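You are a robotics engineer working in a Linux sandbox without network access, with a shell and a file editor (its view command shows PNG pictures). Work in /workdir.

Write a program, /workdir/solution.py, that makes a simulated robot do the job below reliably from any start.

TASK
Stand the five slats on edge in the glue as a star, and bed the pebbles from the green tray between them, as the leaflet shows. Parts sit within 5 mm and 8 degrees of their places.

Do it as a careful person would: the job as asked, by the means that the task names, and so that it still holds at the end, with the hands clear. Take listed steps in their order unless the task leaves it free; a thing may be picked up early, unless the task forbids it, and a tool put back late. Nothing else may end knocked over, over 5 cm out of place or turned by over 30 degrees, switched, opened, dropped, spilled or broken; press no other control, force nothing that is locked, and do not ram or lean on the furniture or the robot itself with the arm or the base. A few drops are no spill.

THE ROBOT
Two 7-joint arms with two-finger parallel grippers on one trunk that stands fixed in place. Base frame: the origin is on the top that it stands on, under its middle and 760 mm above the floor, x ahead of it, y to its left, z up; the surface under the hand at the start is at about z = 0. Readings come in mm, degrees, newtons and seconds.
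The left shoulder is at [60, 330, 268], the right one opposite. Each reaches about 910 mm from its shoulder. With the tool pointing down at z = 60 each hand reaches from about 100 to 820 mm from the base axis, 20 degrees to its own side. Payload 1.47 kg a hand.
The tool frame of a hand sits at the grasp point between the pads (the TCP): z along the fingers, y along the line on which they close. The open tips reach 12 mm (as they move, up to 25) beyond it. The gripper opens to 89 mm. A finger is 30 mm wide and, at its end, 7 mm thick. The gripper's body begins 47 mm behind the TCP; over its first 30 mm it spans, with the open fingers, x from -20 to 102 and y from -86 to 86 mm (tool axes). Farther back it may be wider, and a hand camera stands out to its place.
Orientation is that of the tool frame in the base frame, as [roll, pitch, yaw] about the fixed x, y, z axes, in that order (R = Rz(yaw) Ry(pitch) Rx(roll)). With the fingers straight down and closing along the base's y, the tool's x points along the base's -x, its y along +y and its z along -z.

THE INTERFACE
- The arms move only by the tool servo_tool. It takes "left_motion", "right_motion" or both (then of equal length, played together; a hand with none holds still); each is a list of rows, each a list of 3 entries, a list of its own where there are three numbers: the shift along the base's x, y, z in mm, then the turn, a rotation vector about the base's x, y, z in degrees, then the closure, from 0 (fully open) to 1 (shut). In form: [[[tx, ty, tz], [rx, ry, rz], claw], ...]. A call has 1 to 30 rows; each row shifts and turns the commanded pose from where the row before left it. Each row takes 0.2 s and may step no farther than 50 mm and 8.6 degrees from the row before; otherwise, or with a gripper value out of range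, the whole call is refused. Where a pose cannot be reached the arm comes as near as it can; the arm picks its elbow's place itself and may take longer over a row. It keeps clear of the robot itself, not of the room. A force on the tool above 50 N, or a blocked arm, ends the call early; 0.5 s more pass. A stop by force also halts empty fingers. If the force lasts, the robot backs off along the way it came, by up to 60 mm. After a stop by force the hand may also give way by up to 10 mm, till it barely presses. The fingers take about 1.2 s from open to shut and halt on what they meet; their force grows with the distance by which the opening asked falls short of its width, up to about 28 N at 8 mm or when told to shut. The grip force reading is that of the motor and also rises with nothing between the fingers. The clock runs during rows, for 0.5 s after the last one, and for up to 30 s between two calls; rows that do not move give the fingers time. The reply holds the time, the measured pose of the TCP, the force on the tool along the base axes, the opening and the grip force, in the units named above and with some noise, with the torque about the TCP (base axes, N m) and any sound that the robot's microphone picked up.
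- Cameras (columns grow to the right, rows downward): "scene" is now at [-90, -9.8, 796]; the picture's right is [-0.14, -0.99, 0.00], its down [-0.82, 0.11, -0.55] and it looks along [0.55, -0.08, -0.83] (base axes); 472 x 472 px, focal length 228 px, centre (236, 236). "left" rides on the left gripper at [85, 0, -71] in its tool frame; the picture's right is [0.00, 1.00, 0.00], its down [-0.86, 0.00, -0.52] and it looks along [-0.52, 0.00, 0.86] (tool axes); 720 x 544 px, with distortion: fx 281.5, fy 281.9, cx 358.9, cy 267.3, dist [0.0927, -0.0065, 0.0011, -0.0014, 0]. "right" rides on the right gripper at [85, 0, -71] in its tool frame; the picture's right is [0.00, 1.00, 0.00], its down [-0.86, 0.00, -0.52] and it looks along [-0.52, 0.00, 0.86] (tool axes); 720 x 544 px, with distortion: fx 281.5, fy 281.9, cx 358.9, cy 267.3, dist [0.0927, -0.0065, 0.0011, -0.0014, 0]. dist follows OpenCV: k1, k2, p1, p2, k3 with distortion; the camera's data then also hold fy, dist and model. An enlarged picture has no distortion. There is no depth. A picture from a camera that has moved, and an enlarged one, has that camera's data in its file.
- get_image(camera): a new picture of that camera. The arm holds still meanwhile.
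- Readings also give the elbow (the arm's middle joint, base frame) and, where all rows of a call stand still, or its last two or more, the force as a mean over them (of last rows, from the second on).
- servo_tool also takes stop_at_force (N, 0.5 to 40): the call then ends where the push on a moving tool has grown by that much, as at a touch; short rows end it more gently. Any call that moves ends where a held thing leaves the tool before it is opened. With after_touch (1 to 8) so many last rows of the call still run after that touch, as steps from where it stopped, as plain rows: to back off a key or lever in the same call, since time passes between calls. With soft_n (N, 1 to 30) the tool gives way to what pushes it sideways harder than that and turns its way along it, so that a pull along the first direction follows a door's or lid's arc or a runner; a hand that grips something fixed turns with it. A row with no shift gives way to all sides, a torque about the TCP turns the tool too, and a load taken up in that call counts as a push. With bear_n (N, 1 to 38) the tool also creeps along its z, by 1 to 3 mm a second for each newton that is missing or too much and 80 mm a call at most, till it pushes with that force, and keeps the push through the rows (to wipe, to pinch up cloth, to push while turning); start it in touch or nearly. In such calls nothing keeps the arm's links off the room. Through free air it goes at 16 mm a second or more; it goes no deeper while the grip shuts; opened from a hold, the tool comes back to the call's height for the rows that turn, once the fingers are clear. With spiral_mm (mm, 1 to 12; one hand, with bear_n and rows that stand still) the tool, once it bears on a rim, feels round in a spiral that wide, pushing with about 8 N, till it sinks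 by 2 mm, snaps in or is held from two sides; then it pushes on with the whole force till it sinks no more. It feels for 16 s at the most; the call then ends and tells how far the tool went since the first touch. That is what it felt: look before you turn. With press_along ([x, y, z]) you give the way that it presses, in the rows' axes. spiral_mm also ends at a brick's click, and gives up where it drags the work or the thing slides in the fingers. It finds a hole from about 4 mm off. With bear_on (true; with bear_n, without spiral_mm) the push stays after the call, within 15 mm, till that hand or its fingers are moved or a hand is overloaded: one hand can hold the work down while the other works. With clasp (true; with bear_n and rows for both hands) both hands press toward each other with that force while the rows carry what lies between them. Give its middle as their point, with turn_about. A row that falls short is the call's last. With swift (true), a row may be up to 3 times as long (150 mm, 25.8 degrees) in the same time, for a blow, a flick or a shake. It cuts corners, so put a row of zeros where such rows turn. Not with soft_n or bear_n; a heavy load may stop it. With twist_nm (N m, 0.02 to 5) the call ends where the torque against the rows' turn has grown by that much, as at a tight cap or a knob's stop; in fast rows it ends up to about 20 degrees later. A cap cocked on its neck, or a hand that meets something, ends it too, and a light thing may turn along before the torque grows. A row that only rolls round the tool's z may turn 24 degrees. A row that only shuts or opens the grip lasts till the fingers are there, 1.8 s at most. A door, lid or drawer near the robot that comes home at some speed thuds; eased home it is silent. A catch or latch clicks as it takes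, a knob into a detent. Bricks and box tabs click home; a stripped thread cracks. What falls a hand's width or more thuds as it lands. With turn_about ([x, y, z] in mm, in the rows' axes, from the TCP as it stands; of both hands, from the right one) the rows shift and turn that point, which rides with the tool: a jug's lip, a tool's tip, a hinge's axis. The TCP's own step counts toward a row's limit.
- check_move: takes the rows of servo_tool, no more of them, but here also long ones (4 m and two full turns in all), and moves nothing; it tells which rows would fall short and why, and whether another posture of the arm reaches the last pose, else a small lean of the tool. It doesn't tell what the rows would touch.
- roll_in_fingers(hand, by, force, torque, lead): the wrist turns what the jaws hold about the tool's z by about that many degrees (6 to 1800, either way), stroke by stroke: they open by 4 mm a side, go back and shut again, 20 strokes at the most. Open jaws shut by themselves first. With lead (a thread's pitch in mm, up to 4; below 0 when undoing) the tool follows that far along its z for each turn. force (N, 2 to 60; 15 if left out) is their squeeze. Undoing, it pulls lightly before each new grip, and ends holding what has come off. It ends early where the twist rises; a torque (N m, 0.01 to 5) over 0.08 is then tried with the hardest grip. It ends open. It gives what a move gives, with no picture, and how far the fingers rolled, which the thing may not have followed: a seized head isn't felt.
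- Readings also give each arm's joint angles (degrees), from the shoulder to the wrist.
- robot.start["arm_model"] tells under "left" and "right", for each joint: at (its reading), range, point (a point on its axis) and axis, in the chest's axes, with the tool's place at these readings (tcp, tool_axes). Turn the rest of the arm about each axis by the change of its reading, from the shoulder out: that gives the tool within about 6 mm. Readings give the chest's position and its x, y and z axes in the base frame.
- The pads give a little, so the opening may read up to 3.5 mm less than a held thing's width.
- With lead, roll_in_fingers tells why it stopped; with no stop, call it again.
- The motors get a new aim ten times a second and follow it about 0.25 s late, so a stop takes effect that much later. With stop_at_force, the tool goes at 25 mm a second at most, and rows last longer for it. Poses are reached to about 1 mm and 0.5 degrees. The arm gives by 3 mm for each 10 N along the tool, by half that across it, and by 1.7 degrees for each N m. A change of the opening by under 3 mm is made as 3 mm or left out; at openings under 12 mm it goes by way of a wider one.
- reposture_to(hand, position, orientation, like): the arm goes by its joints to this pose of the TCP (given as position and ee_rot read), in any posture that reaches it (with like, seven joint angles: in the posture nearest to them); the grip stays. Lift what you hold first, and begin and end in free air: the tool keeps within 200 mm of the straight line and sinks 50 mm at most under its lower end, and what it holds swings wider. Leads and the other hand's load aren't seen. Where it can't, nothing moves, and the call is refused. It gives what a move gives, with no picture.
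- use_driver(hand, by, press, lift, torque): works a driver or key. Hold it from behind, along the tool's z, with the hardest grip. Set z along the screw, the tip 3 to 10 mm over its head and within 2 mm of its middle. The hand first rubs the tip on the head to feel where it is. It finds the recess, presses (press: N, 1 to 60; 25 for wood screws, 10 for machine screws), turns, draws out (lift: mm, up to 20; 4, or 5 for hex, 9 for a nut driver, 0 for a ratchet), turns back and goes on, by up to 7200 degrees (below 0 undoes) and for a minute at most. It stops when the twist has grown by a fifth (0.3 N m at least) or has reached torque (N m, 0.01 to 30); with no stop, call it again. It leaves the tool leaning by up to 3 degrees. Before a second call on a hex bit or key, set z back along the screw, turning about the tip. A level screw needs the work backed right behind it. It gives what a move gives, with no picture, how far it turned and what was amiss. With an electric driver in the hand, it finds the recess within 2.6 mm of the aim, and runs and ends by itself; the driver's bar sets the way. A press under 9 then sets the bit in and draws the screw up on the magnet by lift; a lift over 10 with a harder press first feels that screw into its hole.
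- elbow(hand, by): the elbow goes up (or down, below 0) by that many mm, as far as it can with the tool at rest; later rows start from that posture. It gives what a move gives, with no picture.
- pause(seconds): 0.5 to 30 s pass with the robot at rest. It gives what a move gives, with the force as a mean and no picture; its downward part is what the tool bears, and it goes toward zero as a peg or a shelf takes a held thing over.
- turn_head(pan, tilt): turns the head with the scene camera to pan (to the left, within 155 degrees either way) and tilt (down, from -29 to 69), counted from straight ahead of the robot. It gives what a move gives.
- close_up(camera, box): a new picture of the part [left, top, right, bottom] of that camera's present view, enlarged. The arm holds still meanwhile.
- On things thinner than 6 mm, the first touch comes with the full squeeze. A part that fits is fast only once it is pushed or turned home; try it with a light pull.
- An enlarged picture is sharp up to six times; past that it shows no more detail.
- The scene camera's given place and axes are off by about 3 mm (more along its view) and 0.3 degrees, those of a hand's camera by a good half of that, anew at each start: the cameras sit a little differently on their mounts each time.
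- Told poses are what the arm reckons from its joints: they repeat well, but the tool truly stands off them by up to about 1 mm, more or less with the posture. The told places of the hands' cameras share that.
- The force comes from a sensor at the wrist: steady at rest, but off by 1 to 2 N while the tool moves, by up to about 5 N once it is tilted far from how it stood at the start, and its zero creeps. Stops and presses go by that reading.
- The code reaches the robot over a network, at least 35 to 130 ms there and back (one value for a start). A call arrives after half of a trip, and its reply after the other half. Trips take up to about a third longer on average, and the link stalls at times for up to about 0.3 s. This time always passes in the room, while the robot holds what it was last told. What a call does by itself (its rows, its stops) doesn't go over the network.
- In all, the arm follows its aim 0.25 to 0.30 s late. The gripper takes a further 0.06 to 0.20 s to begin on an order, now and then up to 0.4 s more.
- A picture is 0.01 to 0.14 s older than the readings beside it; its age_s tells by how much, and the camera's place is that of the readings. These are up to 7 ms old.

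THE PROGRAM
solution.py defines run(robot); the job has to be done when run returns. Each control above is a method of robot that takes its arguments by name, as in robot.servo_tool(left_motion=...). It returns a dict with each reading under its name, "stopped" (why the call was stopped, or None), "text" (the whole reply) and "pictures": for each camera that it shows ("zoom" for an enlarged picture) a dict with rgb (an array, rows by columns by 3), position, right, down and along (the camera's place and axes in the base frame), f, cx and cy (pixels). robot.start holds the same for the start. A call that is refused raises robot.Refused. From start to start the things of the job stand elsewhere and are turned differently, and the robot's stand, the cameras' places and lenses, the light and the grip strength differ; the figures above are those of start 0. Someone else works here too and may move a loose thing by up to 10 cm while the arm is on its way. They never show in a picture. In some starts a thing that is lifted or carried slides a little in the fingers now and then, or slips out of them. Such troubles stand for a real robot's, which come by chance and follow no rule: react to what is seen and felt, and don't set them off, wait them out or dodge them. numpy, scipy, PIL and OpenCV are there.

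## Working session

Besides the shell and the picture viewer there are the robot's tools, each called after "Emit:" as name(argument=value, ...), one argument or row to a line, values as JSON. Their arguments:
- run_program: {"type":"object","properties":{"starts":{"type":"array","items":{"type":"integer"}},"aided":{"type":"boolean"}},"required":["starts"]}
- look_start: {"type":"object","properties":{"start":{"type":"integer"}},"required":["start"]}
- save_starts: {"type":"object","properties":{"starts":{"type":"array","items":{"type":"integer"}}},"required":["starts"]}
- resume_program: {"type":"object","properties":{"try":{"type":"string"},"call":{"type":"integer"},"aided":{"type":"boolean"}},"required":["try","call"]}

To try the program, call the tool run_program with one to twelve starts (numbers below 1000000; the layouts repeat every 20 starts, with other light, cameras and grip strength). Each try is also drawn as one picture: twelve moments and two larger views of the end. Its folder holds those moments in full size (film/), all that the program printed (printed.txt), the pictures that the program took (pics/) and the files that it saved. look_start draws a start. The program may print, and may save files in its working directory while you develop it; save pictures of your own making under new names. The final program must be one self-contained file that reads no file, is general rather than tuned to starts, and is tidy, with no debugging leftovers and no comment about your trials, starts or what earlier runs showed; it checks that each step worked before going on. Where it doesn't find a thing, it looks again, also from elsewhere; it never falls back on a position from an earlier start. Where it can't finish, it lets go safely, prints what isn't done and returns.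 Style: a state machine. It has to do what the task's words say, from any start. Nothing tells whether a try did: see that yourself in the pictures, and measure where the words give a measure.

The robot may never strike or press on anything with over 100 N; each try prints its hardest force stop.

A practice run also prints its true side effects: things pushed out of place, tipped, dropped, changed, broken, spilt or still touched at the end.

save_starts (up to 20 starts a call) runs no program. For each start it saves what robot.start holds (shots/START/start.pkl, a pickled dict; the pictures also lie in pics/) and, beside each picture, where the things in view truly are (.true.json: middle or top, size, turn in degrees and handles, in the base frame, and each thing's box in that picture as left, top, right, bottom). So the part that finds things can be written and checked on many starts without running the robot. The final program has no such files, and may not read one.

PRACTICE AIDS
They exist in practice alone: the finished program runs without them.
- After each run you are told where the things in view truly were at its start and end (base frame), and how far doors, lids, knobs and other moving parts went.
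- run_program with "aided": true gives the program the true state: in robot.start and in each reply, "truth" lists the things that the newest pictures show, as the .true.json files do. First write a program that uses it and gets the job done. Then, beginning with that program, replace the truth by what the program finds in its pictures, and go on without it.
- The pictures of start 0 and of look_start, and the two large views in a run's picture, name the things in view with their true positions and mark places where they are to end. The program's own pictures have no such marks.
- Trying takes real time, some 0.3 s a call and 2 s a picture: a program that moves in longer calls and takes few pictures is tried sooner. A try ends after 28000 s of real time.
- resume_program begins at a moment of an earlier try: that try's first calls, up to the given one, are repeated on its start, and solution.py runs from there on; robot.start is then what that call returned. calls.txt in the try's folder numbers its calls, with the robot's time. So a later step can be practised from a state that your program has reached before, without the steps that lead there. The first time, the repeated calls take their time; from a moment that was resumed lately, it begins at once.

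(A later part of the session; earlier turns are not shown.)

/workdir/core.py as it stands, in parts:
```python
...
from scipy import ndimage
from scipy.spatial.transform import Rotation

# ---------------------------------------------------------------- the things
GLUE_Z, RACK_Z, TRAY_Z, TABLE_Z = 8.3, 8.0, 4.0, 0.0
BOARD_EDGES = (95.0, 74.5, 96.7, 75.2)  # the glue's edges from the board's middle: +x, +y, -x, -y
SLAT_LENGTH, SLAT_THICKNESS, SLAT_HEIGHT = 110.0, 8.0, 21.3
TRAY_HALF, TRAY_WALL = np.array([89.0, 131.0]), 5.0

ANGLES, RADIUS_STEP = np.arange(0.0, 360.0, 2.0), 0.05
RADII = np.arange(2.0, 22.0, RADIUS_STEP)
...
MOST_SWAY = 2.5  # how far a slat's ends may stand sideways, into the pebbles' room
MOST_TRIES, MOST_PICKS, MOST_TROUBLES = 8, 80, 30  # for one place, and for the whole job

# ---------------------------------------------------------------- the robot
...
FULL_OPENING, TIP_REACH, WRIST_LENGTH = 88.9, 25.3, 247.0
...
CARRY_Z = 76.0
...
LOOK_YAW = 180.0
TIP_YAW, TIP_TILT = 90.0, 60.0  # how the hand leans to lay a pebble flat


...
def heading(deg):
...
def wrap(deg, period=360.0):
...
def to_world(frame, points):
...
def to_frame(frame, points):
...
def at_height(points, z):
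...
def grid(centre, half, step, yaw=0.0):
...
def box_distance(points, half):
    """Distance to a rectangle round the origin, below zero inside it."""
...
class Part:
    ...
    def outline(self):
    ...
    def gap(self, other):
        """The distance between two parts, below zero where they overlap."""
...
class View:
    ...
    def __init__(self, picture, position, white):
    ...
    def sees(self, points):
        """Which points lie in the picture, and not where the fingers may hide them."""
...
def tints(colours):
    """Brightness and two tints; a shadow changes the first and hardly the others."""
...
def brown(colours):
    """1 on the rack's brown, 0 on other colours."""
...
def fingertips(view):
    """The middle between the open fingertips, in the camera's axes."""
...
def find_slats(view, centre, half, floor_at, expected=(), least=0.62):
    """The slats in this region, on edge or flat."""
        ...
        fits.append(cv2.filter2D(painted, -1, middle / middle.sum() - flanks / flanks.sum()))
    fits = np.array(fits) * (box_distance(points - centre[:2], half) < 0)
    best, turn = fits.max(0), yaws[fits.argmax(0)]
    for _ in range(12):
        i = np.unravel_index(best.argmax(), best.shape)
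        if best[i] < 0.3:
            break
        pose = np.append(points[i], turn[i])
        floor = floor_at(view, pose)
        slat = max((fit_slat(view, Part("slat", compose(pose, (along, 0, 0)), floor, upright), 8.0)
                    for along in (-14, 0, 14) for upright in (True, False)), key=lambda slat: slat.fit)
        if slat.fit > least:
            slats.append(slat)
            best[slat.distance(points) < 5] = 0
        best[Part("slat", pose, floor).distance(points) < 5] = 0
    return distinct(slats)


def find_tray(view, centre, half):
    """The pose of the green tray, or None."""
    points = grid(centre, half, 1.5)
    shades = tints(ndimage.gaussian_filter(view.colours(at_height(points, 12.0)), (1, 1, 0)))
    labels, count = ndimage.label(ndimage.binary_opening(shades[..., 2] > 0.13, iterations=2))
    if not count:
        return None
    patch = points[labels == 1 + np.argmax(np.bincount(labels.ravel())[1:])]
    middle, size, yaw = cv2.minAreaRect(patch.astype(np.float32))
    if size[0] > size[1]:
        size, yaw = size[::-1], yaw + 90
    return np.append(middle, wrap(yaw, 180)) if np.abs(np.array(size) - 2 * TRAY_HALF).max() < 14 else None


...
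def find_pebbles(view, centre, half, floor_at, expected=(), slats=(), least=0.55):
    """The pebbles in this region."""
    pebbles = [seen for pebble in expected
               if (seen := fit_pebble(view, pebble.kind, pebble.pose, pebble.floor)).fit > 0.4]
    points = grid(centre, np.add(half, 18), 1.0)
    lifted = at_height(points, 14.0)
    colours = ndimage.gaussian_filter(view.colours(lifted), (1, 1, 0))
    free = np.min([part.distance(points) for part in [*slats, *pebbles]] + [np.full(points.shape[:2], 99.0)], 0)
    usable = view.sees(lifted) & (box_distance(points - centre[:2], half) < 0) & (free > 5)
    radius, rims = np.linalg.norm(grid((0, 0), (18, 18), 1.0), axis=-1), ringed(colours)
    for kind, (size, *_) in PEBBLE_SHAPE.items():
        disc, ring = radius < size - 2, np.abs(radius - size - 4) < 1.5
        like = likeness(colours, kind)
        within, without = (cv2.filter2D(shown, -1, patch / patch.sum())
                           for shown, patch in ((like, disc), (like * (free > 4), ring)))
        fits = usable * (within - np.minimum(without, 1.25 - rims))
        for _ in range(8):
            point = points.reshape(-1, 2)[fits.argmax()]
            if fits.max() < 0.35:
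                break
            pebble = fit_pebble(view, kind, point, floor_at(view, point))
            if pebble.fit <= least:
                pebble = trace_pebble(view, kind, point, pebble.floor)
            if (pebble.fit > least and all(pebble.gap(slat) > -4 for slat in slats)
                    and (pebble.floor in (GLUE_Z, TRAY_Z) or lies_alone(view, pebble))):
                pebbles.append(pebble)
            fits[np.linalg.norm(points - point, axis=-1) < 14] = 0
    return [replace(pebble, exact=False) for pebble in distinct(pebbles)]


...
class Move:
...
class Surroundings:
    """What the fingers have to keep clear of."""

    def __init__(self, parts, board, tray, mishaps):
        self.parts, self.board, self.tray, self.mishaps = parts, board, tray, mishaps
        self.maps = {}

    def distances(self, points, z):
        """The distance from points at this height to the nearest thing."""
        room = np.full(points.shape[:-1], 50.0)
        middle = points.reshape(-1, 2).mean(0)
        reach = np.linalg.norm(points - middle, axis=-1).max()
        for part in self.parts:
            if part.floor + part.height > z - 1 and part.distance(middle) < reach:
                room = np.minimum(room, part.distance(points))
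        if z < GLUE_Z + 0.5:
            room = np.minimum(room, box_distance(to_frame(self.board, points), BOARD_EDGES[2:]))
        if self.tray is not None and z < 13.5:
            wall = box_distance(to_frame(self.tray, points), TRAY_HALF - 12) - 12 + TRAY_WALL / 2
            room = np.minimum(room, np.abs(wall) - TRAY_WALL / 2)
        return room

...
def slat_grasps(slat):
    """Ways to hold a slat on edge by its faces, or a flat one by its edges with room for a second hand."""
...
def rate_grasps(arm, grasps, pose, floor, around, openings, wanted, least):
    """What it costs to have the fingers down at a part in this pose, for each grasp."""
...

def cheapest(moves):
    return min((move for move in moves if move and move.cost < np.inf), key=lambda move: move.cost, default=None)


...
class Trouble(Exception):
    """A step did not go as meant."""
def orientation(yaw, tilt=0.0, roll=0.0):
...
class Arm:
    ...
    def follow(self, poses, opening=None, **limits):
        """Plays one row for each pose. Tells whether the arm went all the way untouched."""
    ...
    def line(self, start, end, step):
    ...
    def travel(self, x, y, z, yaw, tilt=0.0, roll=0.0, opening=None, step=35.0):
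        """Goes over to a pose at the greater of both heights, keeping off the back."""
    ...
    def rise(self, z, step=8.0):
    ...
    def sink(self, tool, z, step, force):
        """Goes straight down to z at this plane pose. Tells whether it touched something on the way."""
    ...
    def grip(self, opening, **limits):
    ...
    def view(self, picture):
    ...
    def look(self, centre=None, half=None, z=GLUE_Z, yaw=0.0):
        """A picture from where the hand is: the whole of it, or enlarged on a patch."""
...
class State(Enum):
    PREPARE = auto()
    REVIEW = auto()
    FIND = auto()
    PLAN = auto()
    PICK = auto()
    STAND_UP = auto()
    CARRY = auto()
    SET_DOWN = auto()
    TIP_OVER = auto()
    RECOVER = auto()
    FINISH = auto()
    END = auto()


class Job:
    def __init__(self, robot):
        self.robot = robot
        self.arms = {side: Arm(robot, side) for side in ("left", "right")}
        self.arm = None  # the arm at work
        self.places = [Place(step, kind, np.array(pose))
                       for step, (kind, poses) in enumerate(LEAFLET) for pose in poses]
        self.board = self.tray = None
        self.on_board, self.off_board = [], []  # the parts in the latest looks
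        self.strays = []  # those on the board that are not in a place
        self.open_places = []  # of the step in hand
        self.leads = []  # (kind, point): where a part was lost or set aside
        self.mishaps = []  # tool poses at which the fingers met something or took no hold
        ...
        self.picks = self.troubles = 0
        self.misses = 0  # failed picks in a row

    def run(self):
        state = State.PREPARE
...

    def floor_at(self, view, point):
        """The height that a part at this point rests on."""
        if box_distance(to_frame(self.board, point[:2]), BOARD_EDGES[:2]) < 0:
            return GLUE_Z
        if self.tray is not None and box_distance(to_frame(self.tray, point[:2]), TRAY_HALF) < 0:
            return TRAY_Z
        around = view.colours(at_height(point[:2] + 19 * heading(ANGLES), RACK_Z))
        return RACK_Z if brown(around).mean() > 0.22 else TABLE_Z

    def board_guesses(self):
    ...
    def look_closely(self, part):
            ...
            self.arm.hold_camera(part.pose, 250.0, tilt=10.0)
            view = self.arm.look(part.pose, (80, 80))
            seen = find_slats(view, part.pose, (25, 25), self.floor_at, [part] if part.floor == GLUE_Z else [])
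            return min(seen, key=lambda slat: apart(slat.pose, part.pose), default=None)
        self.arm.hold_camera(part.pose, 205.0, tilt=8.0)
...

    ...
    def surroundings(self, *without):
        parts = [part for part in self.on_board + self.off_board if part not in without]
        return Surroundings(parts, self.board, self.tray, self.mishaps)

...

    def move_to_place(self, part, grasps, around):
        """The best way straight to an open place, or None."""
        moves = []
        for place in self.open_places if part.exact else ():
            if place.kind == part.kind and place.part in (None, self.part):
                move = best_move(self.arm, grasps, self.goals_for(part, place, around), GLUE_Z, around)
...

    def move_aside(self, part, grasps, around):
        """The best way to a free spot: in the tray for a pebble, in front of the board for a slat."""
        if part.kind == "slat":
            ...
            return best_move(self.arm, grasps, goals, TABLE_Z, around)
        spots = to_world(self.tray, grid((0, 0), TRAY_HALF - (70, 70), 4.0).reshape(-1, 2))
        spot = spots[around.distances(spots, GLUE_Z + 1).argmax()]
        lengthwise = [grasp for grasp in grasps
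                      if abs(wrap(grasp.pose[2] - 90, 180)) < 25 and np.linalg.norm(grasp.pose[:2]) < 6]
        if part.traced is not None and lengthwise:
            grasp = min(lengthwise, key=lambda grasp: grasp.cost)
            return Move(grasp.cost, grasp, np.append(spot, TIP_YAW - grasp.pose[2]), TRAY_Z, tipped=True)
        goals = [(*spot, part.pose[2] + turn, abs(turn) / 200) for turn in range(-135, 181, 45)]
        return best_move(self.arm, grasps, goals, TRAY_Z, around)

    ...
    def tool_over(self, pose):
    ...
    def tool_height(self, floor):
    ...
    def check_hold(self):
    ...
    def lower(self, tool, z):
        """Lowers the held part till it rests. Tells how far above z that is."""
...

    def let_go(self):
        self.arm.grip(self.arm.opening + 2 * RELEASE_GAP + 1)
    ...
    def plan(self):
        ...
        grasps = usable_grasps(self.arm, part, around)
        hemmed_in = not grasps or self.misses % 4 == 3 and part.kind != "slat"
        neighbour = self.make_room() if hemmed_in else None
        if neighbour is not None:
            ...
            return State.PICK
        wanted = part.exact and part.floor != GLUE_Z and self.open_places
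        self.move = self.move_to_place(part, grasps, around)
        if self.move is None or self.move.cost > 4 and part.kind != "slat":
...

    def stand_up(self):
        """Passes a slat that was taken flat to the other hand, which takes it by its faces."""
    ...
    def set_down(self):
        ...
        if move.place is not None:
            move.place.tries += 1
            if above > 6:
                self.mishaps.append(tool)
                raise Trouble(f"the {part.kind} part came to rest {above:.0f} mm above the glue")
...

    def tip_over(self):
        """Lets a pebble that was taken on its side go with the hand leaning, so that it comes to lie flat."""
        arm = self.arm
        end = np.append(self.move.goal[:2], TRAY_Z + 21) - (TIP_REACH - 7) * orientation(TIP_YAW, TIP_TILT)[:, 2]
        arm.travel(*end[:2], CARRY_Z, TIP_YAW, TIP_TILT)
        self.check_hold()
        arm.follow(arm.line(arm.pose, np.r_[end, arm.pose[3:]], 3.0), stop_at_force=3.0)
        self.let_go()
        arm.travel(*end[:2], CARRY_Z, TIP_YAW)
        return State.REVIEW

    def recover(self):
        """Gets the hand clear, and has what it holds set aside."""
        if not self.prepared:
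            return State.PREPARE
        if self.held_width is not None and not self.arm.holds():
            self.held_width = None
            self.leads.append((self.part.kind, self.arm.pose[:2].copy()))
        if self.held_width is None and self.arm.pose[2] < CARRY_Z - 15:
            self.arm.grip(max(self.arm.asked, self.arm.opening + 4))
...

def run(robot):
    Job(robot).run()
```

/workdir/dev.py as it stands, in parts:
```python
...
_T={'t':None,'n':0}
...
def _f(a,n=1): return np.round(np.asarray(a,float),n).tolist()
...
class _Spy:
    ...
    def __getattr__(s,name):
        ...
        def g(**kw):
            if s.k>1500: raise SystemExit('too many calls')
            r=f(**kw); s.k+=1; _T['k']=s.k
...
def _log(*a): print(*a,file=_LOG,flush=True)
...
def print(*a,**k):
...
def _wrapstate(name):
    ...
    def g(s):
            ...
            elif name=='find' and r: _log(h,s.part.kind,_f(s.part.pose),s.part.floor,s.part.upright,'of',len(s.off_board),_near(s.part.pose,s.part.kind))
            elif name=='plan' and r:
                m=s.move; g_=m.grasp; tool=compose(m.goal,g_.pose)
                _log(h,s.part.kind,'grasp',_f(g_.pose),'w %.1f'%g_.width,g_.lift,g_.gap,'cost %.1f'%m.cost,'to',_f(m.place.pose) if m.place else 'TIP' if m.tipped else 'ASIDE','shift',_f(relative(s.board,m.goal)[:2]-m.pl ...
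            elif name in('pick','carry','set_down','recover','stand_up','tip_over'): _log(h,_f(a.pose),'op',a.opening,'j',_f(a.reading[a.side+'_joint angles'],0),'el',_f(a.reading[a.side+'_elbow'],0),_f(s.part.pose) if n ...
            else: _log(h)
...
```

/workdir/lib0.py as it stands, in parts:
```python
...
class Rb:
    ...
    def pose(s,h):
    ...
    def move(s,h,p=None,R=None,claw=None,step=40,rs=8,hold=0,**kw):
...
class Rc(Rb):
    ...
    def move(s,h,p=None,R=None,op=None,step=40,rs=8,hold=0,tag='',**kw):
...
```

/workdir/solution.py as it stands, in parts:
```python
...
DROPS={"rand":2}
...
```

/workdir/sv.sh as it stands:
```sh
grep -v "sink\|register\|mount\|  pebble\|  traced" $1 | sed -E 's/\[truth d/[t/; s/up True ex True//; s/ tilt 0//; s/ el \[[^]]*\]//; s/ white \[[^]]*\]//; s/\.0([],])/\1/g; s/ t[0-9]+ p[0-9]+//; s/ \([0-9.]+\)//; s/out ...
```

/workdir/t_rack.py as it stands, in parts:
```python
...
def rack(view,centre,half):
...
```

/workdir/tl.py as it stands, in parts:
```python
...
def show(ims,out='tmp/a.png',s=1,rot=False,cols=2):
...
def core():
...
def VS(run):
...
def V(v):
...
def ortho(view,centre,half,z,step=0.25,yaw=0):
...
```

View /workdir/tmp/a.png

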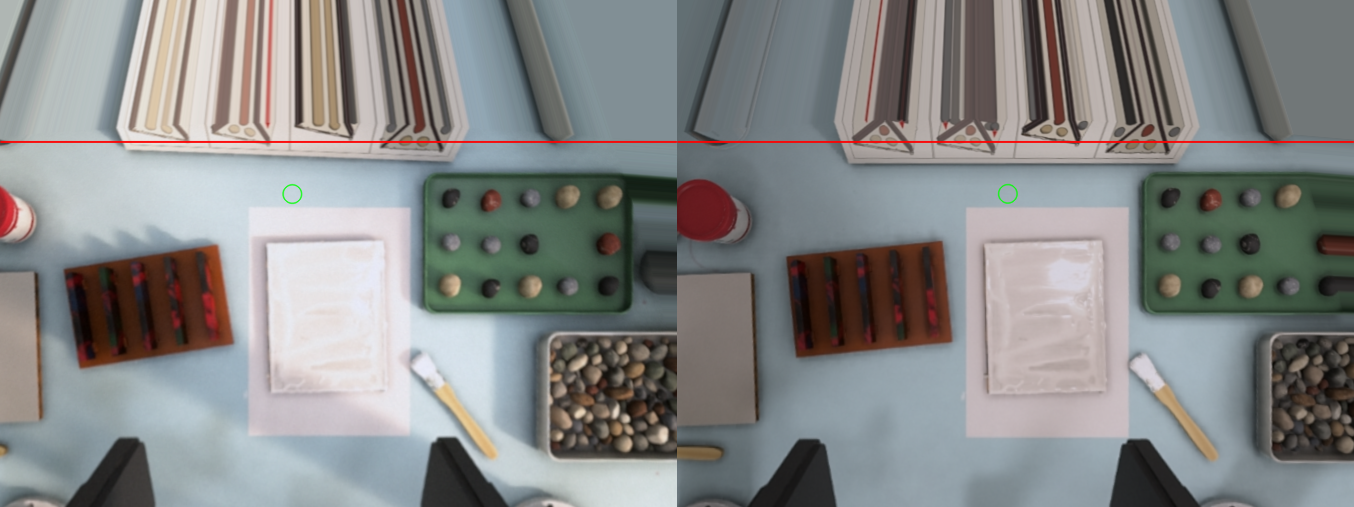

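```bash
cd /workdir && python - <<'EOF'
s=open('core.py').read()
def rep(a,b,n=1):
    global s
    assert s.count(a)==n,(s.count(a),a)
    s=s.replace(a,b)
rep('''from scipy.spatial.transform import Rotation
''','''from scipy.spatial import ConvexHull
from scipy.spatial.transform import Rotation
''')
rep('''MOST_TRIES, MOST_PICKS, MOST_TROUBLES = 8, 80, 30  # for one place, and for the whole job
''','''MOST_TRIES, MOST_TIPS = 8, 7  # for one place
MOST_PICKS, MOST_TROUBLES = 90, 30  # for the whole job
''')
rep('''TIP_YAW, TIP_TILT = 90.0, 60.0  # how the hand leans to lay a pebble flat
''','''TIP_SPOT = (-165.0, 110.0)  # where pebbles are tipped over, from the board's middle
TIP_YAW, TIP_TILTS = 270.0, (-30.0, 75.0)  # how the hand leans to take one there, and to let it go
''')
# rack
rep('''def find_tray(view, centre, half):
    """The pose of the green tray, or None."""
    points = grid(centre, half, 1.5)
    shades = tints(ndimage.gaussian_filter(view.colours(at_height(points, 12.0)), (1, 1, 0)))
    labels, count = ndimage.label(ndimage.binary_opening(shades[..., 2] > 0.13, iterations=2))
    if not count:
        return None
    patch = points[labels == 1 + np.argmax(np.bincount(labels.ravel())[1:])]
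    middle''','''def large_patches(points, shown, least):
    """The points of a 1.5 mm grid in those patches of a colour that cover at least this area."""
    labels = ndimage.label(ndimage.binary_opening(shown, iterations=2))[0]
    return points[(labels > 0) & (np.bincount(labels.ravel())[labels] * 1.5 ** 2 > least)]


def find_rack(view, centre):
    """The outline of as much of the brown rack as shows round this point, as the equations of its sides."""
    points = grid(centre, (110, 110), 1.5)
    lifted = at_height(points, RACK_Z)
    colours = ndimage.gaussian_filter(view.colours(lifted), (1, 1, 0))
    patch = large_patches(points, (brown(colours) > 0.4) & view.sees(lifted), 800)
    return ConvexHull(patch).equations if len(patch) else NO_RACK


def rack_distance(rack, points):
    return (points @ rack[:, :2].T + rack[:, 2]).max(-1)


def find_tray(view, centre, half):
    """The pose of the green tray, or None."""
    points = grid(centre, half, 1.5)
    shades = tints(ndimage.gaussian_filter(view.colours(at_height(points, 12.0)), (1, 1, 0)))
    patch = large_patches(points, shades[..., 2] > 0.13, 10000)
    if not len(patch):
        return None
    middle''')
rep('''TRAY_HALF, TRAY_WALL = np.array([89.0, 131.0]), 5.0
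''','''TRAY_HALF, TRAY_WALL = np.array([89.0, 131.0]), 5.0
NO_RACK = np.array([[0.0, 0.0, 999.0]])  # an outline that is far from every point
''')
rep('''        floor = floor_at(view, pose)
''','''        floor = floor_at(view, pose, 45.0)
''')
rep('''floor_at(view, point))''','''floor_at(view, np.append(point, 0.0), 0.0))''')
rep('''    def floor_at(self, view, point):
        """The height that a part at this point rests on."""
        if box_distance(to_frame(self.board, point[:2]), BOARD_EDGES[:2]) < 0:
            return GLUE_Z
        if self.tray is not None and box_distance(to_frame(self.tray, point[:2]), TRAY_HALF) < 0:
            return TRAY_Z
        around = view.colours(at_height(point[:2] + 19 * heading(ANGLES), RACK_Z))
        return RACK_Z if brown(around).mean() > 0.22 else TABLE_Z
''','''    def floor_at(self, view, pose, reach):
        """The height that a part rests on. One that reaches out both ways from its middle may bridge a gap."""
        if box_distance(to_frame(self.board, pose[:2]), BOARD_EDGES[:2]) < 0:
            return GLUE_Z
        if self.tray is not None and box_distance(to_frame(self.tray, pose[:2]), TRAY_HALF) < 0:
            return TRAY_Z
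        halves = to_world(pose, np.linspace([(0, 0)] * 2, [(reach, 0), (-reach, 0)], 10))
        room = np.minimum(rack_distance(find_rack(view, pose), halves),
                          box_distance(to_frame(self.board, halves), BOARD_EDGES[:2]))
        return RACK_Z if (room.min(0) < 0).all() else TABLE_Z
''')
rep('''    def __init__(self, parts, board, tray, mishaps):
        self.parts, self.board, self.tray, self.mishaps = parts, board, tray, mishaps
''','''    def __init__(self, parts, board, rack, tray, mishaps):
        self.parts, self.board, self.rack, self.tray, self.mishaps = parts, board, rack, tray, mishaps
''')
rep('''            room = np.minimum(room, box_distance(to_frame(self.board, points), BOARD_EDGES[2:]))
''','''            room = np.minimum(room, box_distance(to_frame(self.board, points), BOARD_EDGES[2:]))
            room = np.minimum(room, rack_distance(self.rack, points))
''')
rep('''        return Surroundings(parts, self.board, self.tray, self.mishaps)''','''        return Surroundings(parts, self.board, self.rack, self.tray, self.mishaps)''')
rep('''        self.board = self.tray = None
''','''        self.board = self.tray = None
        self.rack = NO_RACK  # as much of it as showed round the latest slat
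''')
rep('''            view = self.arm.look(part.pose, (80, 80))
            seen = find_slats(view, part.pose, (25, 25), self.floor_at, [part] if part.floor == GLUE_Z else [])
''','''            view = self.arm.look(part.pose, (85, 85))
            self.rack = find_rack(view, part.pose)
            seen = find_slats(view, part.pose, (25, 25), self.floor_at, [part] if part.floor == GLUE_Z else [], 0.52)
''')
# drag
rep('''    STAND_UP = auto()
''','''    DRAG = auto()
    STAND_UP = auto()
''')
rep('''def cheapest(moves):''','''def way_out(arm, slat, around):
    """Where to drag a slat that lies flat on the table, so that the fingers have room on both its sides."""
    grasps, z = slat_grasps(slat), slat.floor + slat.height / 2
    openings = np.array([grasp.width + 2 * grasp.gap for grasp in grasps])
    room = min(around.distances(slat.outline(), z).min(), 0.0)
    goals = []
    for way in heading(np.r_[around.board[2] + np.arange(0.0, 360.0, 15.0), slat.pose[2], slat.pose[2] + 180]):
        scrape = 0.0
        for distance in np.arange(5.0, 81.0, 5.0):
            goal = slat.pose + np.append(distance * way, 0.0)
            scrape = max(scrape, room - around.distances(slat.outline() + distance * way, z).min())
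            if scrape > 4:
                break
            cost = rate_grasps(arm, grasps, goal, slat.floor, around, openings, 6.0, -9.0).min()
            goals.append((cost + scrape + distance / 30, goal))
    return min(goals, key=lambda goal: goal[0])[1]


def cheapest(moves):''')
rep('''        hemmed_in = not grasps or self.misses % 4 == 3 and part.kind != "slat"
''','''        flat_slat = part.kind == "slat" and not part.upright
        if flat_slat and part.floor == TABLE_Z and (not grasps or self.misses % 3 == 2):
            return State.DRAG
        hemmed_in = not grasps or self.misses % 4 == 3 and part.kind != "slat"
''')
rep('''    def stand_up(self):''','''    def drag(self):
        """Draws a slat that lies flat between rack and board into the open, under the shut fingertips."""
        arm, slat = self.arm, self.part
        goal = way_out(arm, slat, self.surroundings(slat))
        yaw = wrap(slat.pose[2], 180)
        self.picks += 1
        self.misses = 0
        self.leads.append((slat.kind, goal[:2]))
        arm.travel(*slat.pose[:2], CARRY_Z, yaw, opening=0.0)
        if not arm.sink((*slat.pose[:2], yaw), slat.height + TIP_REACH - 4, 2.5, 2.5):
            raise Trouble("the fingertips did not meet the slat")
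        arm.follow(arm.line(arm.pose, np.r_[goal[:2], arm.pose[2:]], 2.5), bear_n=4.0)
        arm.rise(CARRY_Z)
        return State.REVIEW

    def stand_up(self):''')
# tipping
rep('''        for place in self.open_places if part.exact else ():
''','''        for place in () if self.lies_wrong(part) else self.open_places:
''')
rep('''    def move_to_place(self, part, grasps, around):''','''    def lies_wrong(self, part):
        """Whether it leans or lies on its side, or on its back while there is hope of turning it over."""
        return not part.exact or not part.upright and self.tips < MOST_TIPS

    def move_to_place(self, part, grasps, around):''')
rep('''        spots = to_world(self.tray, grid((0, 0), TRAY_HALF - (70, 70), 4.0).reshape(-1, 2))
        spot = spots[around.distances(spots, GLUE_Z + 1).argmax()]
        lengthwise = [grasp for grasp in grasps
                      if abs(wrap(grasp.pose[2] - 90, 180)) < 25 and np.linalg.norm(grasp.pose[:2]) < 6]
        if part.traced is not None and lengthwise:
            grasp = min(lengthwise, key=lambda grasp: grasp.cost)
            return Move(grasp.cost, grasp, np.append(spot, TIP_YAW - grasp.pose[2]), TRAY_Z, tipped=True)
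''','''        lengthwise = [grasp for grasp in grasps if np.linalg.norm(grasp.pose[:2]) < 6
                      and abs(wrap(grasp.pose[2] - 90 - 180 * self.tips)) < 25]
        if self.lies_wrong(part) and lengthwise:
            grasp = min(lengthwise, key=lambda grasp: grasp.cost)
            goal = np.append(to_world(self.board, TIP_SPOT), TIP_YAW - grasp.pose[2])
            return Move(grasp.cost, grasp, goal, TABLE_Z, tipped=True)
        spots = to_world(self.tray, grid((0, 0), TRAY_HALF - (70, 70), 4.0).reshape(-1, 2))
        spot = spots[around.distances(spots, GLUE_Z + 1).argmax()]
''')
rep('''        """The best way to a free spot: in the tray for a pebble, in front of the board for a slat."""''',
    '''        """The best way to a free spot: in the tray, or in front of the board for slats and pebbles to be tipped."""''')
rep('''        wanted = part.exact and part.floor != GLUE_Z and self.open_places
''','''        wanted = part.floor != GLUE_Z and self.open_places and not self.lies_wrong(part)
''')
rep('''        self.misses = 0  # failed picks in a row
''','''        self.misses = 0  # failed picks in a row
        self.tips = 0  # how often a pebble has been tipped since the last one was placed
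''')
a=s.index('    def tip_over(self):'); b=s.index('    def recover(self):')
s=s[:a]+'''    def tip_over(self):
        """Rolls a pebble about its length: lets it go leaning, after a hold that leans the other way if it is flat."""
        arm, part = self.arm, self.part
        self.tips += 1
        self.leads.append((part.kind, self.move.goal[:2]))
        if part.traced is None:
            self.lower(self.tool_over(self.move.goal), self.tool_height(TABLE_Z))
            self.let_go()
            self.lean_down(10.5, TIP_TILTS[0], self.move.grasp.width + 12)
            arm.grip(0.0)
            self.held_width = arm.opening
            self.check_hold()
            arm.rise(CARRY_Z)
        self.lean_down(21.0, TIP_TILTS[1])
        self.let_go()
        arm.travel(*arm.pose[:2], CARRY_Z, TIP_YAW)
        return State.REVIEW

'''+s[b:]
rep('''    def let_go(self):''','''    def lean_down(self, z, tilt, opening=None):
        """Brings the pads' ends to this height over the goal, with the hand leaning."""
        arm = self.arm
        end = np.append(self.move.goal[:2], z) - orientation(TIP_YAW, tilt) @ (3.0, 0.0, TIP_REACH - 4)
        arm.travel(*end[:2], CARRY_Z, TIP_YAW, tilt, opening=opening)
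        if not arm.follow(arm.line(arm.pose, np.r_[end, arm.pose[3:]], 3.0), stop_at_force=3.0):
            arm.rise(arm.pose[2] + 1.5)

    def let_go(self):''')
rep('''            move.place.tries += 1
''','''            move.place.tries += 1
            self.tips = 0
''')
open('core.py','w').write(s)
EOF
cat > t_floor.py <<'EOF'
from tl import *
import os,importlib.util
c=core()
sp=importlib.util.spec_from_file_location('old','tmp/core_023.py'); old=importlib.util.module_from_spec(sp); sys.modules['old']=old; sp.loader.exec_module(old)
n=0
for d in sorted(glob.glob('runs/017_start[06]')+glob.glob('runs/020*')+glob.glob('runs/024*')):
    vs=VS(d[5:]); seen=set(); out=[]
    for v in vs:
        if v['state']=='find' and v['side']=='left' and v['name']:
            z=v['position'][2]
            if not(245<z<256 or z>345): continue
            key=(tuple((v['position']/6).round()),v['call']//(25 if z>345 and v['call']<150 else 9999))
            if key in seen: continue
            seen.add(key); vv=V(v); res=[]
            for m in (old,c):
                j=m.Job.__new__(m.Job); j.board=v['ctx']['board']; j.tray=None
                if m is c:
                    f=c.find_slats(vv,v['position'][:2],(130,150) if z>345 else (25,25),j.floor_at,[],0.62 if z>345 else 0.52)
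                    res=[(p.pose[:2].round().tolist(),p.floor,p.upright,round(float(p.fit),2)) for p in f if p.floor!=8.3]
            n+=len(res); out+=[(int(z),r) for r in res if r[1]!=8 or not r[2] or r[3]<0.66]
            if z<300 and not res: out.append(('none',v['name']))
    t=[v for v in vs if v['state']=='find' and v['side']=='right' and v['position'][2]>320 and v['name']]
    if t: out.append(('tray',[np.round(m.find_tray(V(t[1]),t[1]['position'][:2],np.array((112,153))),1).tolist() for m in (old,c)]))
    print(d[5:],n,out,flush=True)
EOF
timeout 570 python t_floor.py
```

```text
017_start0 15 [('tray', [[450.2, -303.1, 0.0], [450.2, -303.1, 0.0]])]
017_start6 29 []
020_start12 45 [('tray', [[451.5, -301.8, 0.0], [451.5, -301.8, 0.0]])]
020_start14 63 [('tray', [[450.1, -302.2, 0.0], [450.1, -302.2, 0.0]])]
020_start15 83 [(356, ([387.0, 56.0], 8.0, True, 0.65)), ('tray', [[449.6, -351.7, 0.0], [449.6, -351.7, 0.0]])]
020_start16 99 [('tray', [[450.4, -303.0, 0.0], [450.4, -303.0, 0.0]])]
020_start17 115 [('tray', [[449.7, -302.5, 0.0], [449.7, -302.5, 0.0]])]
020_start18 131 [('tray', [[449.8, -303.6, 0.0], [449.8, -303.6, 0.0]])]
020_start20 152 [('tray', [[448.4, -302.3, 0.0], [448.4, -302.3, 0.0]])]
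020_start21 171 [('tray', [[449.3, -301.5, 0.0], [449.3, -301.5, 0.0]])]
024_start24 193 [(251, ([356.0, 101.0], 8.0, False, 0.8)), (252, ([232.0, -51.0], 0.0, True, 0.96)), ('tray', [[450.8, -301.1, 0.0], [450.8, -301.1, 0.0]])]
024_start45 210 [(252, ([328.0, 62.0], 0.0, False, 0.92)), (252, ([230.0, -49.0], 0.0, True, 0.95)), ('tray', [[450.7, -302.0, 0.0], [450.7, -302.0, 0.0]])]
024_start50 234 [(351, ([382.0, 109.0], 0.0, True, 0.72)), (351, ([338.0, 194.0], 8.0, False, 0.9)), (246, ([339.0, 194.0], 8.0, False, 0.9)), (246, ([229.0, -49.0], 0.0, True, 0.95)), ('tray', [[449.8, -302.6, 0.0], [449.8, -302.6, 0.0]])]
024_start53 256 [(251, ([229.0, -45.0], 0.0, True, 0.95)), ('tray', [[450.3, -302.1, 0.0], [450.3, -302.1, 0.0]])]
024_start57 279 [(354, ([369.0, 110.0], 8.0, True, 0.65)), (355, ([331.0, 55.0], 0.0, False, 0.79)), (251, ([330.0, 54.0], 0.0, False, 0.91)), (355, ([331.0, 55.0], 0.0, False, 0.78)), (354, ([331.0, 55.0], 0.0, False, 0.78)), (354, ([331.0, 55.0], 0.0, False, 0.79)), (251, ([331.0, 53.0], 0.0, False, 0.91)), (251, ([330.0, 54.0], 0.0, False, 0.91))]
024_start62 303 [(354, ([372.0, 66.0], 0.0, False, 0.88)), (250, ([373.0, 66.0], 0.0, False, 0.71)), (250, ([372.0, 67.0], 0.0, False, 0.76)), (354, ([373.0, 66.0], 0.0, False, 0.87)), (249, ([378.0, 61.0], 0.0, False, 0.87)), (354, ([378.0, 61.0], 0.0, False, 0.66)), (354, ([378.0, 61.0], 0.0, False, 0.67)), (250, ([378.0, 61.0], 0.0, False, 0.83))]
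```

```bash
cd /workdir && cat > t_v.py <<'EOF'
from tl import *
from scipy import ndimage
c=core()
ims=[]
vs=VS('024_start50')
for v in [v for v in vs if v['state']=='find' and v['side']=='left'][:2]:
    vv=V(v); im,px=ortho(vv,(380,130),(110,110),8,0.7); ims.append(im)
    col=ndimage.gaussian_filter(im/200.,(2,2,0)); ims.append((c.brown(col)*255).astype(np.uint8))
    for p in ((380,92),(380,125),(380,160),(300,100),(470,100)): 
        k=vv.colours(c.at_height(c.grid(p,(2,2),1),8)).mean((0,1)); print(p,k.round(2),c.brown(k).round(2))
show(ims,cols=4)
EOF
python t_v.py
```

```text
(380, 92) [0.52 0.36 0.38] 0.0
(380, 125) [0.4  0.32 0.32] 0.0
(380, 160) [0.32 0.22 0.19] 0.77
(300, 100) [0.61 0.75 0.84] 0.0
(470, 100) [0.8  0.94 0.99] 0.0
(380, 92) [0.46 0.28 0.23] 1.0
(380, 125) [0.32 0.2  0.16] 1.0
(380, 160) [0.29 0.18 0.12] 1.0
(300, 100) [0.59 0.73 0.81] 0.0
(470, 100) [0.73 0.86 0.91] 0.0
```

View /workdir/tmp/a.png

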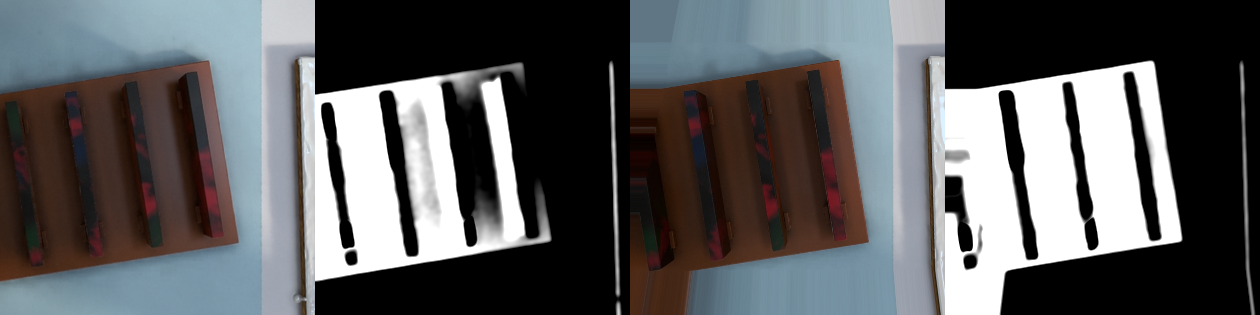

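```bash
cd /workdir && python - <<'EOF'
s=open('core.py').read()
def rep(a,b,n=1):
    global s
    assert s.count(a)==n,(s.count(a),a)
    s=s.replace(a,b)
rep('''    colours = ndimage.gaussian_filter(view.colours(lifted), (1, 1, 0))
    patch = large_patches(points, (brown(colours) > 0.4) & view.sees(lifted), 800)
''','''    r, g, b = np.moveaxis(ndimage.gaussian_filter(view.colours(lifted), (1, 1, 0)), -1, 0)
    patch = large_patches(points, (r > 1.2 * g + 0.01) & (b < 1.08 * g) & view.sees(lifted), 800)
''')
open('core.py','w').write(s)
d=open('dev.py').read()
d=d.replace("'stand_up','tip_over')","'stand_up','tip_over','drag')").replace("elif name=='plan' and r:","elif name=='plan' and r is State.PICK:")
d=d.replace('''def run(robot):
    spy=_Spy(robot)''','''_wo=way_out
def way_out(arm,slat,around):
    t0=_time.process_time(); r=_wo(arm,slat,around); _log('      way_out',_f(slat.pose),_f(r),'%.1fs'%(_time.process_time()-t0)); return r
_lc=Job.look_closely
def _lcl(s,part):
    r=_lc(s,part)
    if DROPS.get('flip') and r is not None and r.kind!='slat' and r.floor==TRAY_Z and s.tips==0 and not _T.get('flipped')==sum(p.done for p in s.places):
        _T['flipped']=sum(p.done for p in s.places); r.upright=False; r.pose[2]*=1; _log('   PRETEND FLIPPED'); s.tips=-1-int(_T['flipped'])%2
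    return r
Job.look_closely=_lcl
def run(robot):
    spy=_Spy(robot)''').replace("s.k>1500","s.k>2200")
open('dev.py','w').write(d)
EOF
sed -i "s/for d in sorted(.*/for d in sorted(glob.glob('runs\/024_start[56]*')+glob.glob('runs\/020_start15')):/" t_floor.py; timeout 400 python t_floor.py | cut -c1-420; grep -n "^1[23][0-9] " runs/024_start57/log.txt | cut -c1-60; python mk.py resume=024_start57:left stop=2
```

```text
020_start15 20 [(356, ([387.0, 56.0], 8.0, True, 0.65)), ('tray', [[449.6, -351.7, 0.0], [449.6, -351.7, 0.0]])]
024_start50 44 [(351, ([338.0, 194.0], 8.0, False, 0.9)), (246, ([339.0, 194.0], 8.0, False, 0.9)), (246, ([229.0, -49.0], 0.0, True, 0.95)), ('tray', [[449.8, -302.6, 0.0], [449.8, -302.6, 0.0]])]
024_start53 66 [(251, ([229.0, -45.0], 0.0, True, 0.95)), ('tray', [[450.3, -302.1, 0.0], [450.3, -302.1, 0.0]])]
024_start57 89 [(354, ([369.0, 110.0], 8.0, True, 0.65)), (355, ([331.0, 55.0], 0.0, False, 0.79)), (251, ([330.0, 54.0], 0.0, False, 0.91)), (355, ([331.0, 55.0], 0.0, False, 0.78)), (354, ([331.0, 55.0], 0.0, False, 0.78)), (354, ([331.0, 55.0], 0.0, False, 0.79)), (251, ([331.0, 53.0], 0.0, False, 0.91)), (251, ([330.0, 54.0], 0.0, False, 0.91))]
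024_start62 113 [(354, ([372.0, 66.0], 0.0, False, 0.88)), (250, ([373.0, 66.0], 0.0, False, 0.71)), (250, ([372.0, 67.0], 0.0, False, 0.76)), (354, ([373.0, 66.0], 0.0, False, 0.87)), (249, ([378.0, 61.0], 0.0, False, 0.87)), (354, ([378.0, 61.0], 0.0, False, 0.66)), (354, ([378.0, 61.0], 0.0, False, 0.67)), (250, ([378.0, 61.0], 0.0, False, 0.83))]
54:120 t211 p32 find (2.4) slat [330.3, 256.7, 13.4] 8.0 Tru
55:120 t211 p32 plan (0.1) slat grasp [0.0, 0.0, 0.0] w 8.0 
58:128 t227 p33 pick (0.1) [329.7, 256.9, 76.5, 13.8, 0.2, -
60:129 t231 p33 carry (0.0) [306.4, -84.5, 75.6, 39.4, 0.0, 
62:130 t232 p33 recover (0.0) [306.3, -84.4, 75.7, 39.3, 0.0
63:133 t239 p34 review (2.3) board [358.29, -44.81, 1.52] wh
```

Emit:
resume_program(
  try="runs/024_start57",
  call=133,
  aided=true,
)

```text
start 57: the program ran to its end; ended at 408 s after 81 calls; force stops 0; side effects: none; picture: runs/025_start57/film.png
truly, at the start (base frame, mm): painted slat middle [330.0, 257.0, 19.0], turned -76.0 degrees; painted slat middle [340.0, 218.0, 19.0], turned -76.0 degrees; painted slat middle [349.0, 179.0, 19.0], turned -76.0 degrees; painted slat middle [358.0, 140.0, 19.0], turned -76.0 degrees; painted slat middle [368.0, 101.0, 19.0], turned -76.0 degrees; oval pebble middle [504.0, -254.0, 13.0], turned -5.0 degrees; oval pebble middle [450.0, -403.0, 13.0], turned 4.0 degrees; oval pebble middle [509.0, -402.0, 12.0], turned -11.0 degrees; oval pebble middle [395.0, -302.0, 12.0], turned -10.0 degrees; oval pebble middle [509.0, -350.0, 12.0], turned -10.0 degrees; oval pebble middle [396.0, -201.0, 12.0], turned 4.0 degrees; oval pebble middle [507.0, -202.0, 12.0], turned -23.0 degrees; oval pebble middle [393.0, -253.0, 12.0], turned -20.0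 degrees; oval pebble middle [396.0, -403.0, 12.0], turned -15.0 degrees; oval pebble middle [449.0, -303.0, 12.0], turned 12.0 degrees; oval pebble middle [448.0, -253.0, 12.0], turned 16.0 degrees
truly, at the end (base frame, mm): painted slat middle [306.0, -86.0, 19.0], turned -51.0 degrees; painted slat middle [411.0, -85.0, 19.0], turned -127.0 degrees; painted slat middle [305.0, -9.0, 19.0], turned -127.0 degrees; painted slat middle [358.0, -46.0, 19.0], turned 1.0 degrees; painted slat middle [411.0, -7.0, 19.0], turned -51.0 degrees; oval pebble middle [450.0, -403.0, 13.0], turned 4.0 degrees; oval pebble middle [395.0, -302.0, 12.0], turned -10.0 degrees; oval pebble middle [396.0, -201.0, 12.0], turned 4.0 degrees; oval pebble middle [507.0, -202.0, 12.0], turned -23.0 degrees; oval pebble middle [393.0, -253.0, 12.0], turned -20.0 degrees; oval pebble middle [396.0, -403.0, 12.0], turned -15.0 degrees; oval pebble middle [449.0, -303.0, 12.0], turned 12.0 degrees; oval pebble middle [448.0, -253.0, 12.0], turned 16.0 degrees; oval pebble middle [452.0, -202.0, 12.0], turned 19.0 degrees; oval pebble middle [396.0, -351.0, 12.0], turned -5.0 degrees; glued panel middle [358.0, -44.0, 4.0], turned -89.0 degrees
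```

```bash
cd /workdir && sh sv.sh runs/025_start57/log.txt | sed -E 's/ j \[[^]]*\]//' | grep -v "review\|carry" | head -20; python mk.py resume=024_start62:left stop=2; grep " review" runs/024_start62/log.txt | sed -n 6,7p | cut -c1-50;  grep " review" runs/024_start53/log.txt | awk '$1>180' | head -2| cut -c1-50
```

```text
10 find slat [330.9, 54.1, 8.7] 0.0 False of 1 [t [0.1, -0.1] z 4.0 dyaw -9 tilt 90]
10 plan
      way_out [330.9, 54.1, 8.7] [360.9, 54.8, 8.7] 0.9s
14 drag [361, 55.3, 74.4, 8.9, -0.3, 0] op 0.0 
20 find slat [361.5, 55.9, 9] 0.0 False of 1 [t [-0.5, -0.9] z 4.0 dyaw -9 tilt 89]
20 plan slat grasp [32, 0, 180] w 21.3 2.0 3.0 cost 1.0 to ASIDE shift [361.5, 55.9, 9] room 5.0
28 pick [392.9, 61.1, 75.8, 189, -0.2, -0.2] op 21.1 [361.2, 56.1, 9]
41 stand_up [380, -270.3, 290, 360, 0.2, -0.2] op 8.1 
41 recover [380, -270.3, 290, 360, 0.2, -0.2] op 8.1 
49 set_down [231.7, -79.3, 76, 90.6, -0.2, -0.4] op 11.8 
63 find slat [231.8, -47.1, 90.4] 0.0 True of 1 [t [0.2, 0.1] z 11.0 dyaw -0]
63 plan slat grasp [0, 0, 0] w 8.0 10.0 6.0 cost 0.1 to [-50.1, -37.6, 38] shift [-2.4, -1.1] room 28.1
71 pick [231.6, -48, 76.3, 90.5, 0, -0.2] op 8.1 [232, -47.6, 90.4]
79 set_down [305.7, -86.8, 76.4, 38.6, 0.1, -0.1] op 11.8 
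       slat [-50.1, -37.6, 38] err [-3.1, -0.5, -0.1] 3.1  [t [-0, -0.9] z 19.0 dyaw 1]
126 t217 p32 review (1.7) board [358.0, -46.99, 1.
137 t236 p37 review (1.5) board [358.13, -46.91, 1
186 t322 p48 review (1.5) board [357.35, -45.17, 1
218 t378 p63 review (1.5) board [357.32, -45.12, 1
```

Emit:
resume_program(
  try="runs/024_start62",
  call=124,
  aided=true,
)

```text
start 62: the program ran to its end; ended at 524 s after 150 calls; force stops 0; side effects: none; picture: runs/026_start62/film.png
truly, at the start (base frame, mm): painted slat middle [308.0, 251.0, 19.0], turned -58.0 degrees; painted slat middle [329.0, 217.0, 19.0], turned -58.0 degrees; painted slat middle [350.0, 183.0, 19.0], turned -58.0 degrees; painted slat middle [371.0, 149.0, 19.0], turned -58.0 degrees; painted slat middle [392.0, 115.0, 19.0], turned -58.0 degrees; oval pebble middle [504.0, -254.0, 13.0], turned -5.0 degrees; oval pebble middle [450.0, -403.0, 13.0], turned 4.0 degrees; oval pebble middle [509.0, -402.0, 12.0], turned -11.0 degrees; oval pebble middle [395.0, -302.0, 12.0], turned -10.0 degrees; oval pebble middle [509.0, -350.0, 12.0], turned -10.0 degrees; oval pebble middle [396.0, -201.0, 12.0], turned 4.0 degrees; oval pebble middle [507.0, -202.0, 12.0], turned -23.0 degrees; oval pebble middle [393.0, -253.0, 12.0], turned -20.0 degrees; oval pebble middle [396.0, -403.0, 12.0], turned -15.0 degrees; oval pebble middle [449.0, -303.0, 12.0], turned 12.0 degrees; oval pebble middle [448.0, -253.0, 12.0], turned 16.0 degrees
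truly, at the end (base frame, mm): painted slat middle [304.0, -97.0, 19.0], turned -52.0 degrees; painted slat middle [410.0, -96.0, 19.0], turned 52.0 degrees; painted slat middle [306.0, -20.0, 19.0], turned -128.0 degrees; painted slat middle [357.0, -58.0, 19.0], turned 0.0 degrees; painted slat middle [410.0, -19.0, 19.0], turned -51.0 degrees; oval pebble middle [504.0, -254.0, 13.0], turned -5.0 degrees; oval pebble middle [450.0, -403.0, 13.0], turned 4.0 degrees; oval pebble middle [395.0, -302.0, 12.0], turned -10.0 degrees; oval pebble middle [396.0, -201.0, 12.0], turned 4.0 degrees; oval pebble middle [507.0, -202.0, 12.0], turned -23.0 degrees; oval pebble middle [393.0, -253.0, 12.0], turned -20.0 degrees; oval pebble middle [396.0, -403.0, 12.0], turned -15.0 degrees; oval pebble middle [449.0, -303.0, 12.0], turned 12.0 degrees; oval pebble middle [448.0, -253.0, 12.0], turned 16.0 degrees; oval pebble middle [452.0, -202.0, 12.0], turned 19.0 degrees; oval pebble middle [396.0, -351.0, 12.0], turned -5.0 degrees
```

```bash
cd /workdir && sh sv.sh runs/026_start62/log.txt | sed -E 's/ j \[[^]]*\]//' | grep -v "carry\|recover\|set_down" | head -36; python mk.py resume=024_start53:left stop=2
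```

```text
6 review board [358.05, -46.03, 1.5] n 3
10 find slat [372.2, 67.3, 28.1] 0.0 False of 2 [t [0.8, -0.3] z 8.0 dyaw 1 tilt 115]
10 plan
      way_out [372.2, 67.3, 28.1] [396.5, 61.5, 28.1] 0.5s
14 drag [395.9, 61.7, 76.4, 27.9, 0, -0] op 0.0 
16 review board [358.05, -45.91, 1.5] n 3
20 find slat [375.9, 71, 27.9] 0.0 False of 2 [t [0.1, 0] z 9.0 dyaw 0 tilt 116]
20 plan
      way_out [375.9, 71, 27.9] [405.1, 64, 27.9] 0.5s
24 drag [404.8, 63.4, 75.7, 27.7, -0.4, -0.1] op 0.0 
26 review board [357.82, -45.92, 1.47] n 3
30 find slat [379.2, 72.6, 28] 0.0 False of 2 [t [-0.2, -0.6] z 8.0 dyaw -0 tilt 115]
30 plan
      way_out [379.2, 72.6, 28] [408.4, 65.6, 28] 0.6s
34 drag [408.1, 65.3, 75.7, 28.1, -0.3, 0] op 0.0 
37 review board [357.81, -46.14, 1.54] n 3
41 find slat [383.7, 76, 31.5] 0.0 False of 2 [t [0.3, -1] z 4.0 dyaw -68 tilt 90]
41 plan
      way_out [383.7, 76, 31.5] [401.3, 66.5, 31.5] 0.6s
45 drag [400.6, 67.3, 73.8, 31.8, 0.1, -0.2] op 0.0 
51 review board [356.97, -58.51, 0.31] n 3
55 find slat [402.3, 68.8, 27.5] 0.0 False of 2 [t [-0.3, 0.2] z 4.0 dyaw -66 tilt 90]
55 plan slat grasp [32, 0, 180] w 21.3 2.0 6.0 cost 0.0 to ASIDE shift [402.3, 68.8, 27.5] room 9.0
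63 pick [430.3, 84.9, 75.9, 207.4, 0.1, 0.1] op 21.2 [402.2, 69.7, 27.5]
76 stand_up [379.6, -270.1, 289.8, 360.2, 0.2, 0.2] op 8.0 
87 review board [356.3, -57.78, 0.08] n 3
106 find slat [229.6, -58.6, 90.3] 0.0 True of 2 [t [-0.6, -0.4] z 11.0 dyaw -0]
106 plan slat grasp [0, 0, 0] w 8.0 10.0 6.0 cost 0.1 to [50.1, -37.6, -38] shift [2.4, -1.1] room 28.4
114 pick [229.4, -58.7, 76.3, 90.5, -0.5, -0.3] op 8.0 [229.4, -58.6, 90.3]
124 review board [356.79, -58.58, 0.35] n 4
       slat [50.1, -37.6, -38] err [2, -0.8, -0.3] 2.1  [t [-0.1, -0.4] z 19.0 dyaw -0]
131 find slat [308.1, 253.8, 32.2] 8.0 True of 1 [t [-0.1, 0.2] z 19.0 dyaw -0]
131 plan slat grasp [0, 0, 0] w 8.0 10.0 6.0 cost 0.0 to [-50.1, -37.6, 38] shift [-1.8, -1.1] room 28.3
139 pick [307.3, 253.7, 75.7, 32, -0.2, -0.1] op 8.0 [307.1, 253.6, 32.4]
150 review board [357.3, -57.77, 0.32] n 5
       slat [-50.1, -37.6, 38] err [-2.6, -0.6, 0] 2.7  [t [-0.8, -0.7] z 19.0 dyaw -0]
```

Emit:
resume_program(
  try="runs/024_start53",
  call=186,
  aided=true,
)

```text
start 53: the program ran to its end; ended at 411 s after 54 calls; force stops 0; side effects: none; picture: runs/027_start53/film.png
truly, at the start (base frame, mm): painted slat middle [423.0, 259.0, 19.0], turned -115.0 degrees; painted slat middle [405.0, 223.0, 19.0], turned -115.0 degrees; painted slat middle [388.0, 187.0, 19.0], turned -115.0 degrees; painted slat middle [371.0, 151.0, 19.0], turned -115.0 degrees; painted slat middle [354.0, 115.0, 19.0], turned -115.0 degrees; oval pebble middle [504.0, -254.0, 13.0], turned -5.0 degrees; oval pebble middle [450.0, -403.0, 13.0], turned 4.0 degrees; oval pebble middle [509.0, -402.0, 12.0], turned -11.0 degrees; oval pebble middle [395.0, -302.0, 12.0], turned -10.0 degrees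; oval pebble middle [509.0, -350.0, 12.0], turned -10.0 degrees; oval pebble middle [396.0, -201.0, 12.0], turned 4.0 degrees; oval pebble middle [507.0, -202.0, 12.0], turned -23.0 degrees; oval pebble middle [393.0, -253.0, 12.0], turned -20.0 degrees; oval pebble middle [396.0, -403.0, 12.0], turned -15.0 degrees; oval pebble middle [442.0, -292.0, 12.0], turned -1.0 degrees; oval pebble middle [448.0, -253.0, 12.0], turned 16.0 degrees
truly, at the end (base frame, mm): painted slat middle [306.0, -87.0, 19.0], turned 130.0 degrees; painted slat middle [413.0, -84.0, 19.0], turned 54.0 degrees; painted slat middle [305.0, -9.0, 19.0], turned -126.0 degrees; painted slat middle [410.0, -7.0, 19.0], turned 130.0 degrees; painted slat middle [359.0, -48.0, 19.0], turned -179.0 degrees; oval pebble middle [450.0, -403.0, 13.0], turned 4.0 degrees; oval pebble middle [509.0, -402.0, 12.0], turned -11.0 degrees; oval pebble middle [395.0, -302.0, 12.0], turned -10.0 degrees; oval pebble middle [509.0, -350.0, 12.0], turned -10.0 degrees; oval pebble middle [396.0, -201.0, 12.0], turned 4.0 degrees; oval pebble middle [507.0, -202.0, 12.0], turned -23.0 degrees; oval pebble middle [393.0, -253.0, 12.0], turned -20.0 degrees; oval pebble middle [396.0, -403.0, 12.0], turned -15.0 degrees; oval pebble middle [442.0, -292.0, 12.0], turned -1.0 degrees; oval pebble middle [448.0, -253.0, 12.0], turned 16.0 degrees; oval pebble middle [452.0, -202.0, 12.0], turned 19.0 degrees
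SET_DOWN: the slat part came to rest 20 mm above the glue
```

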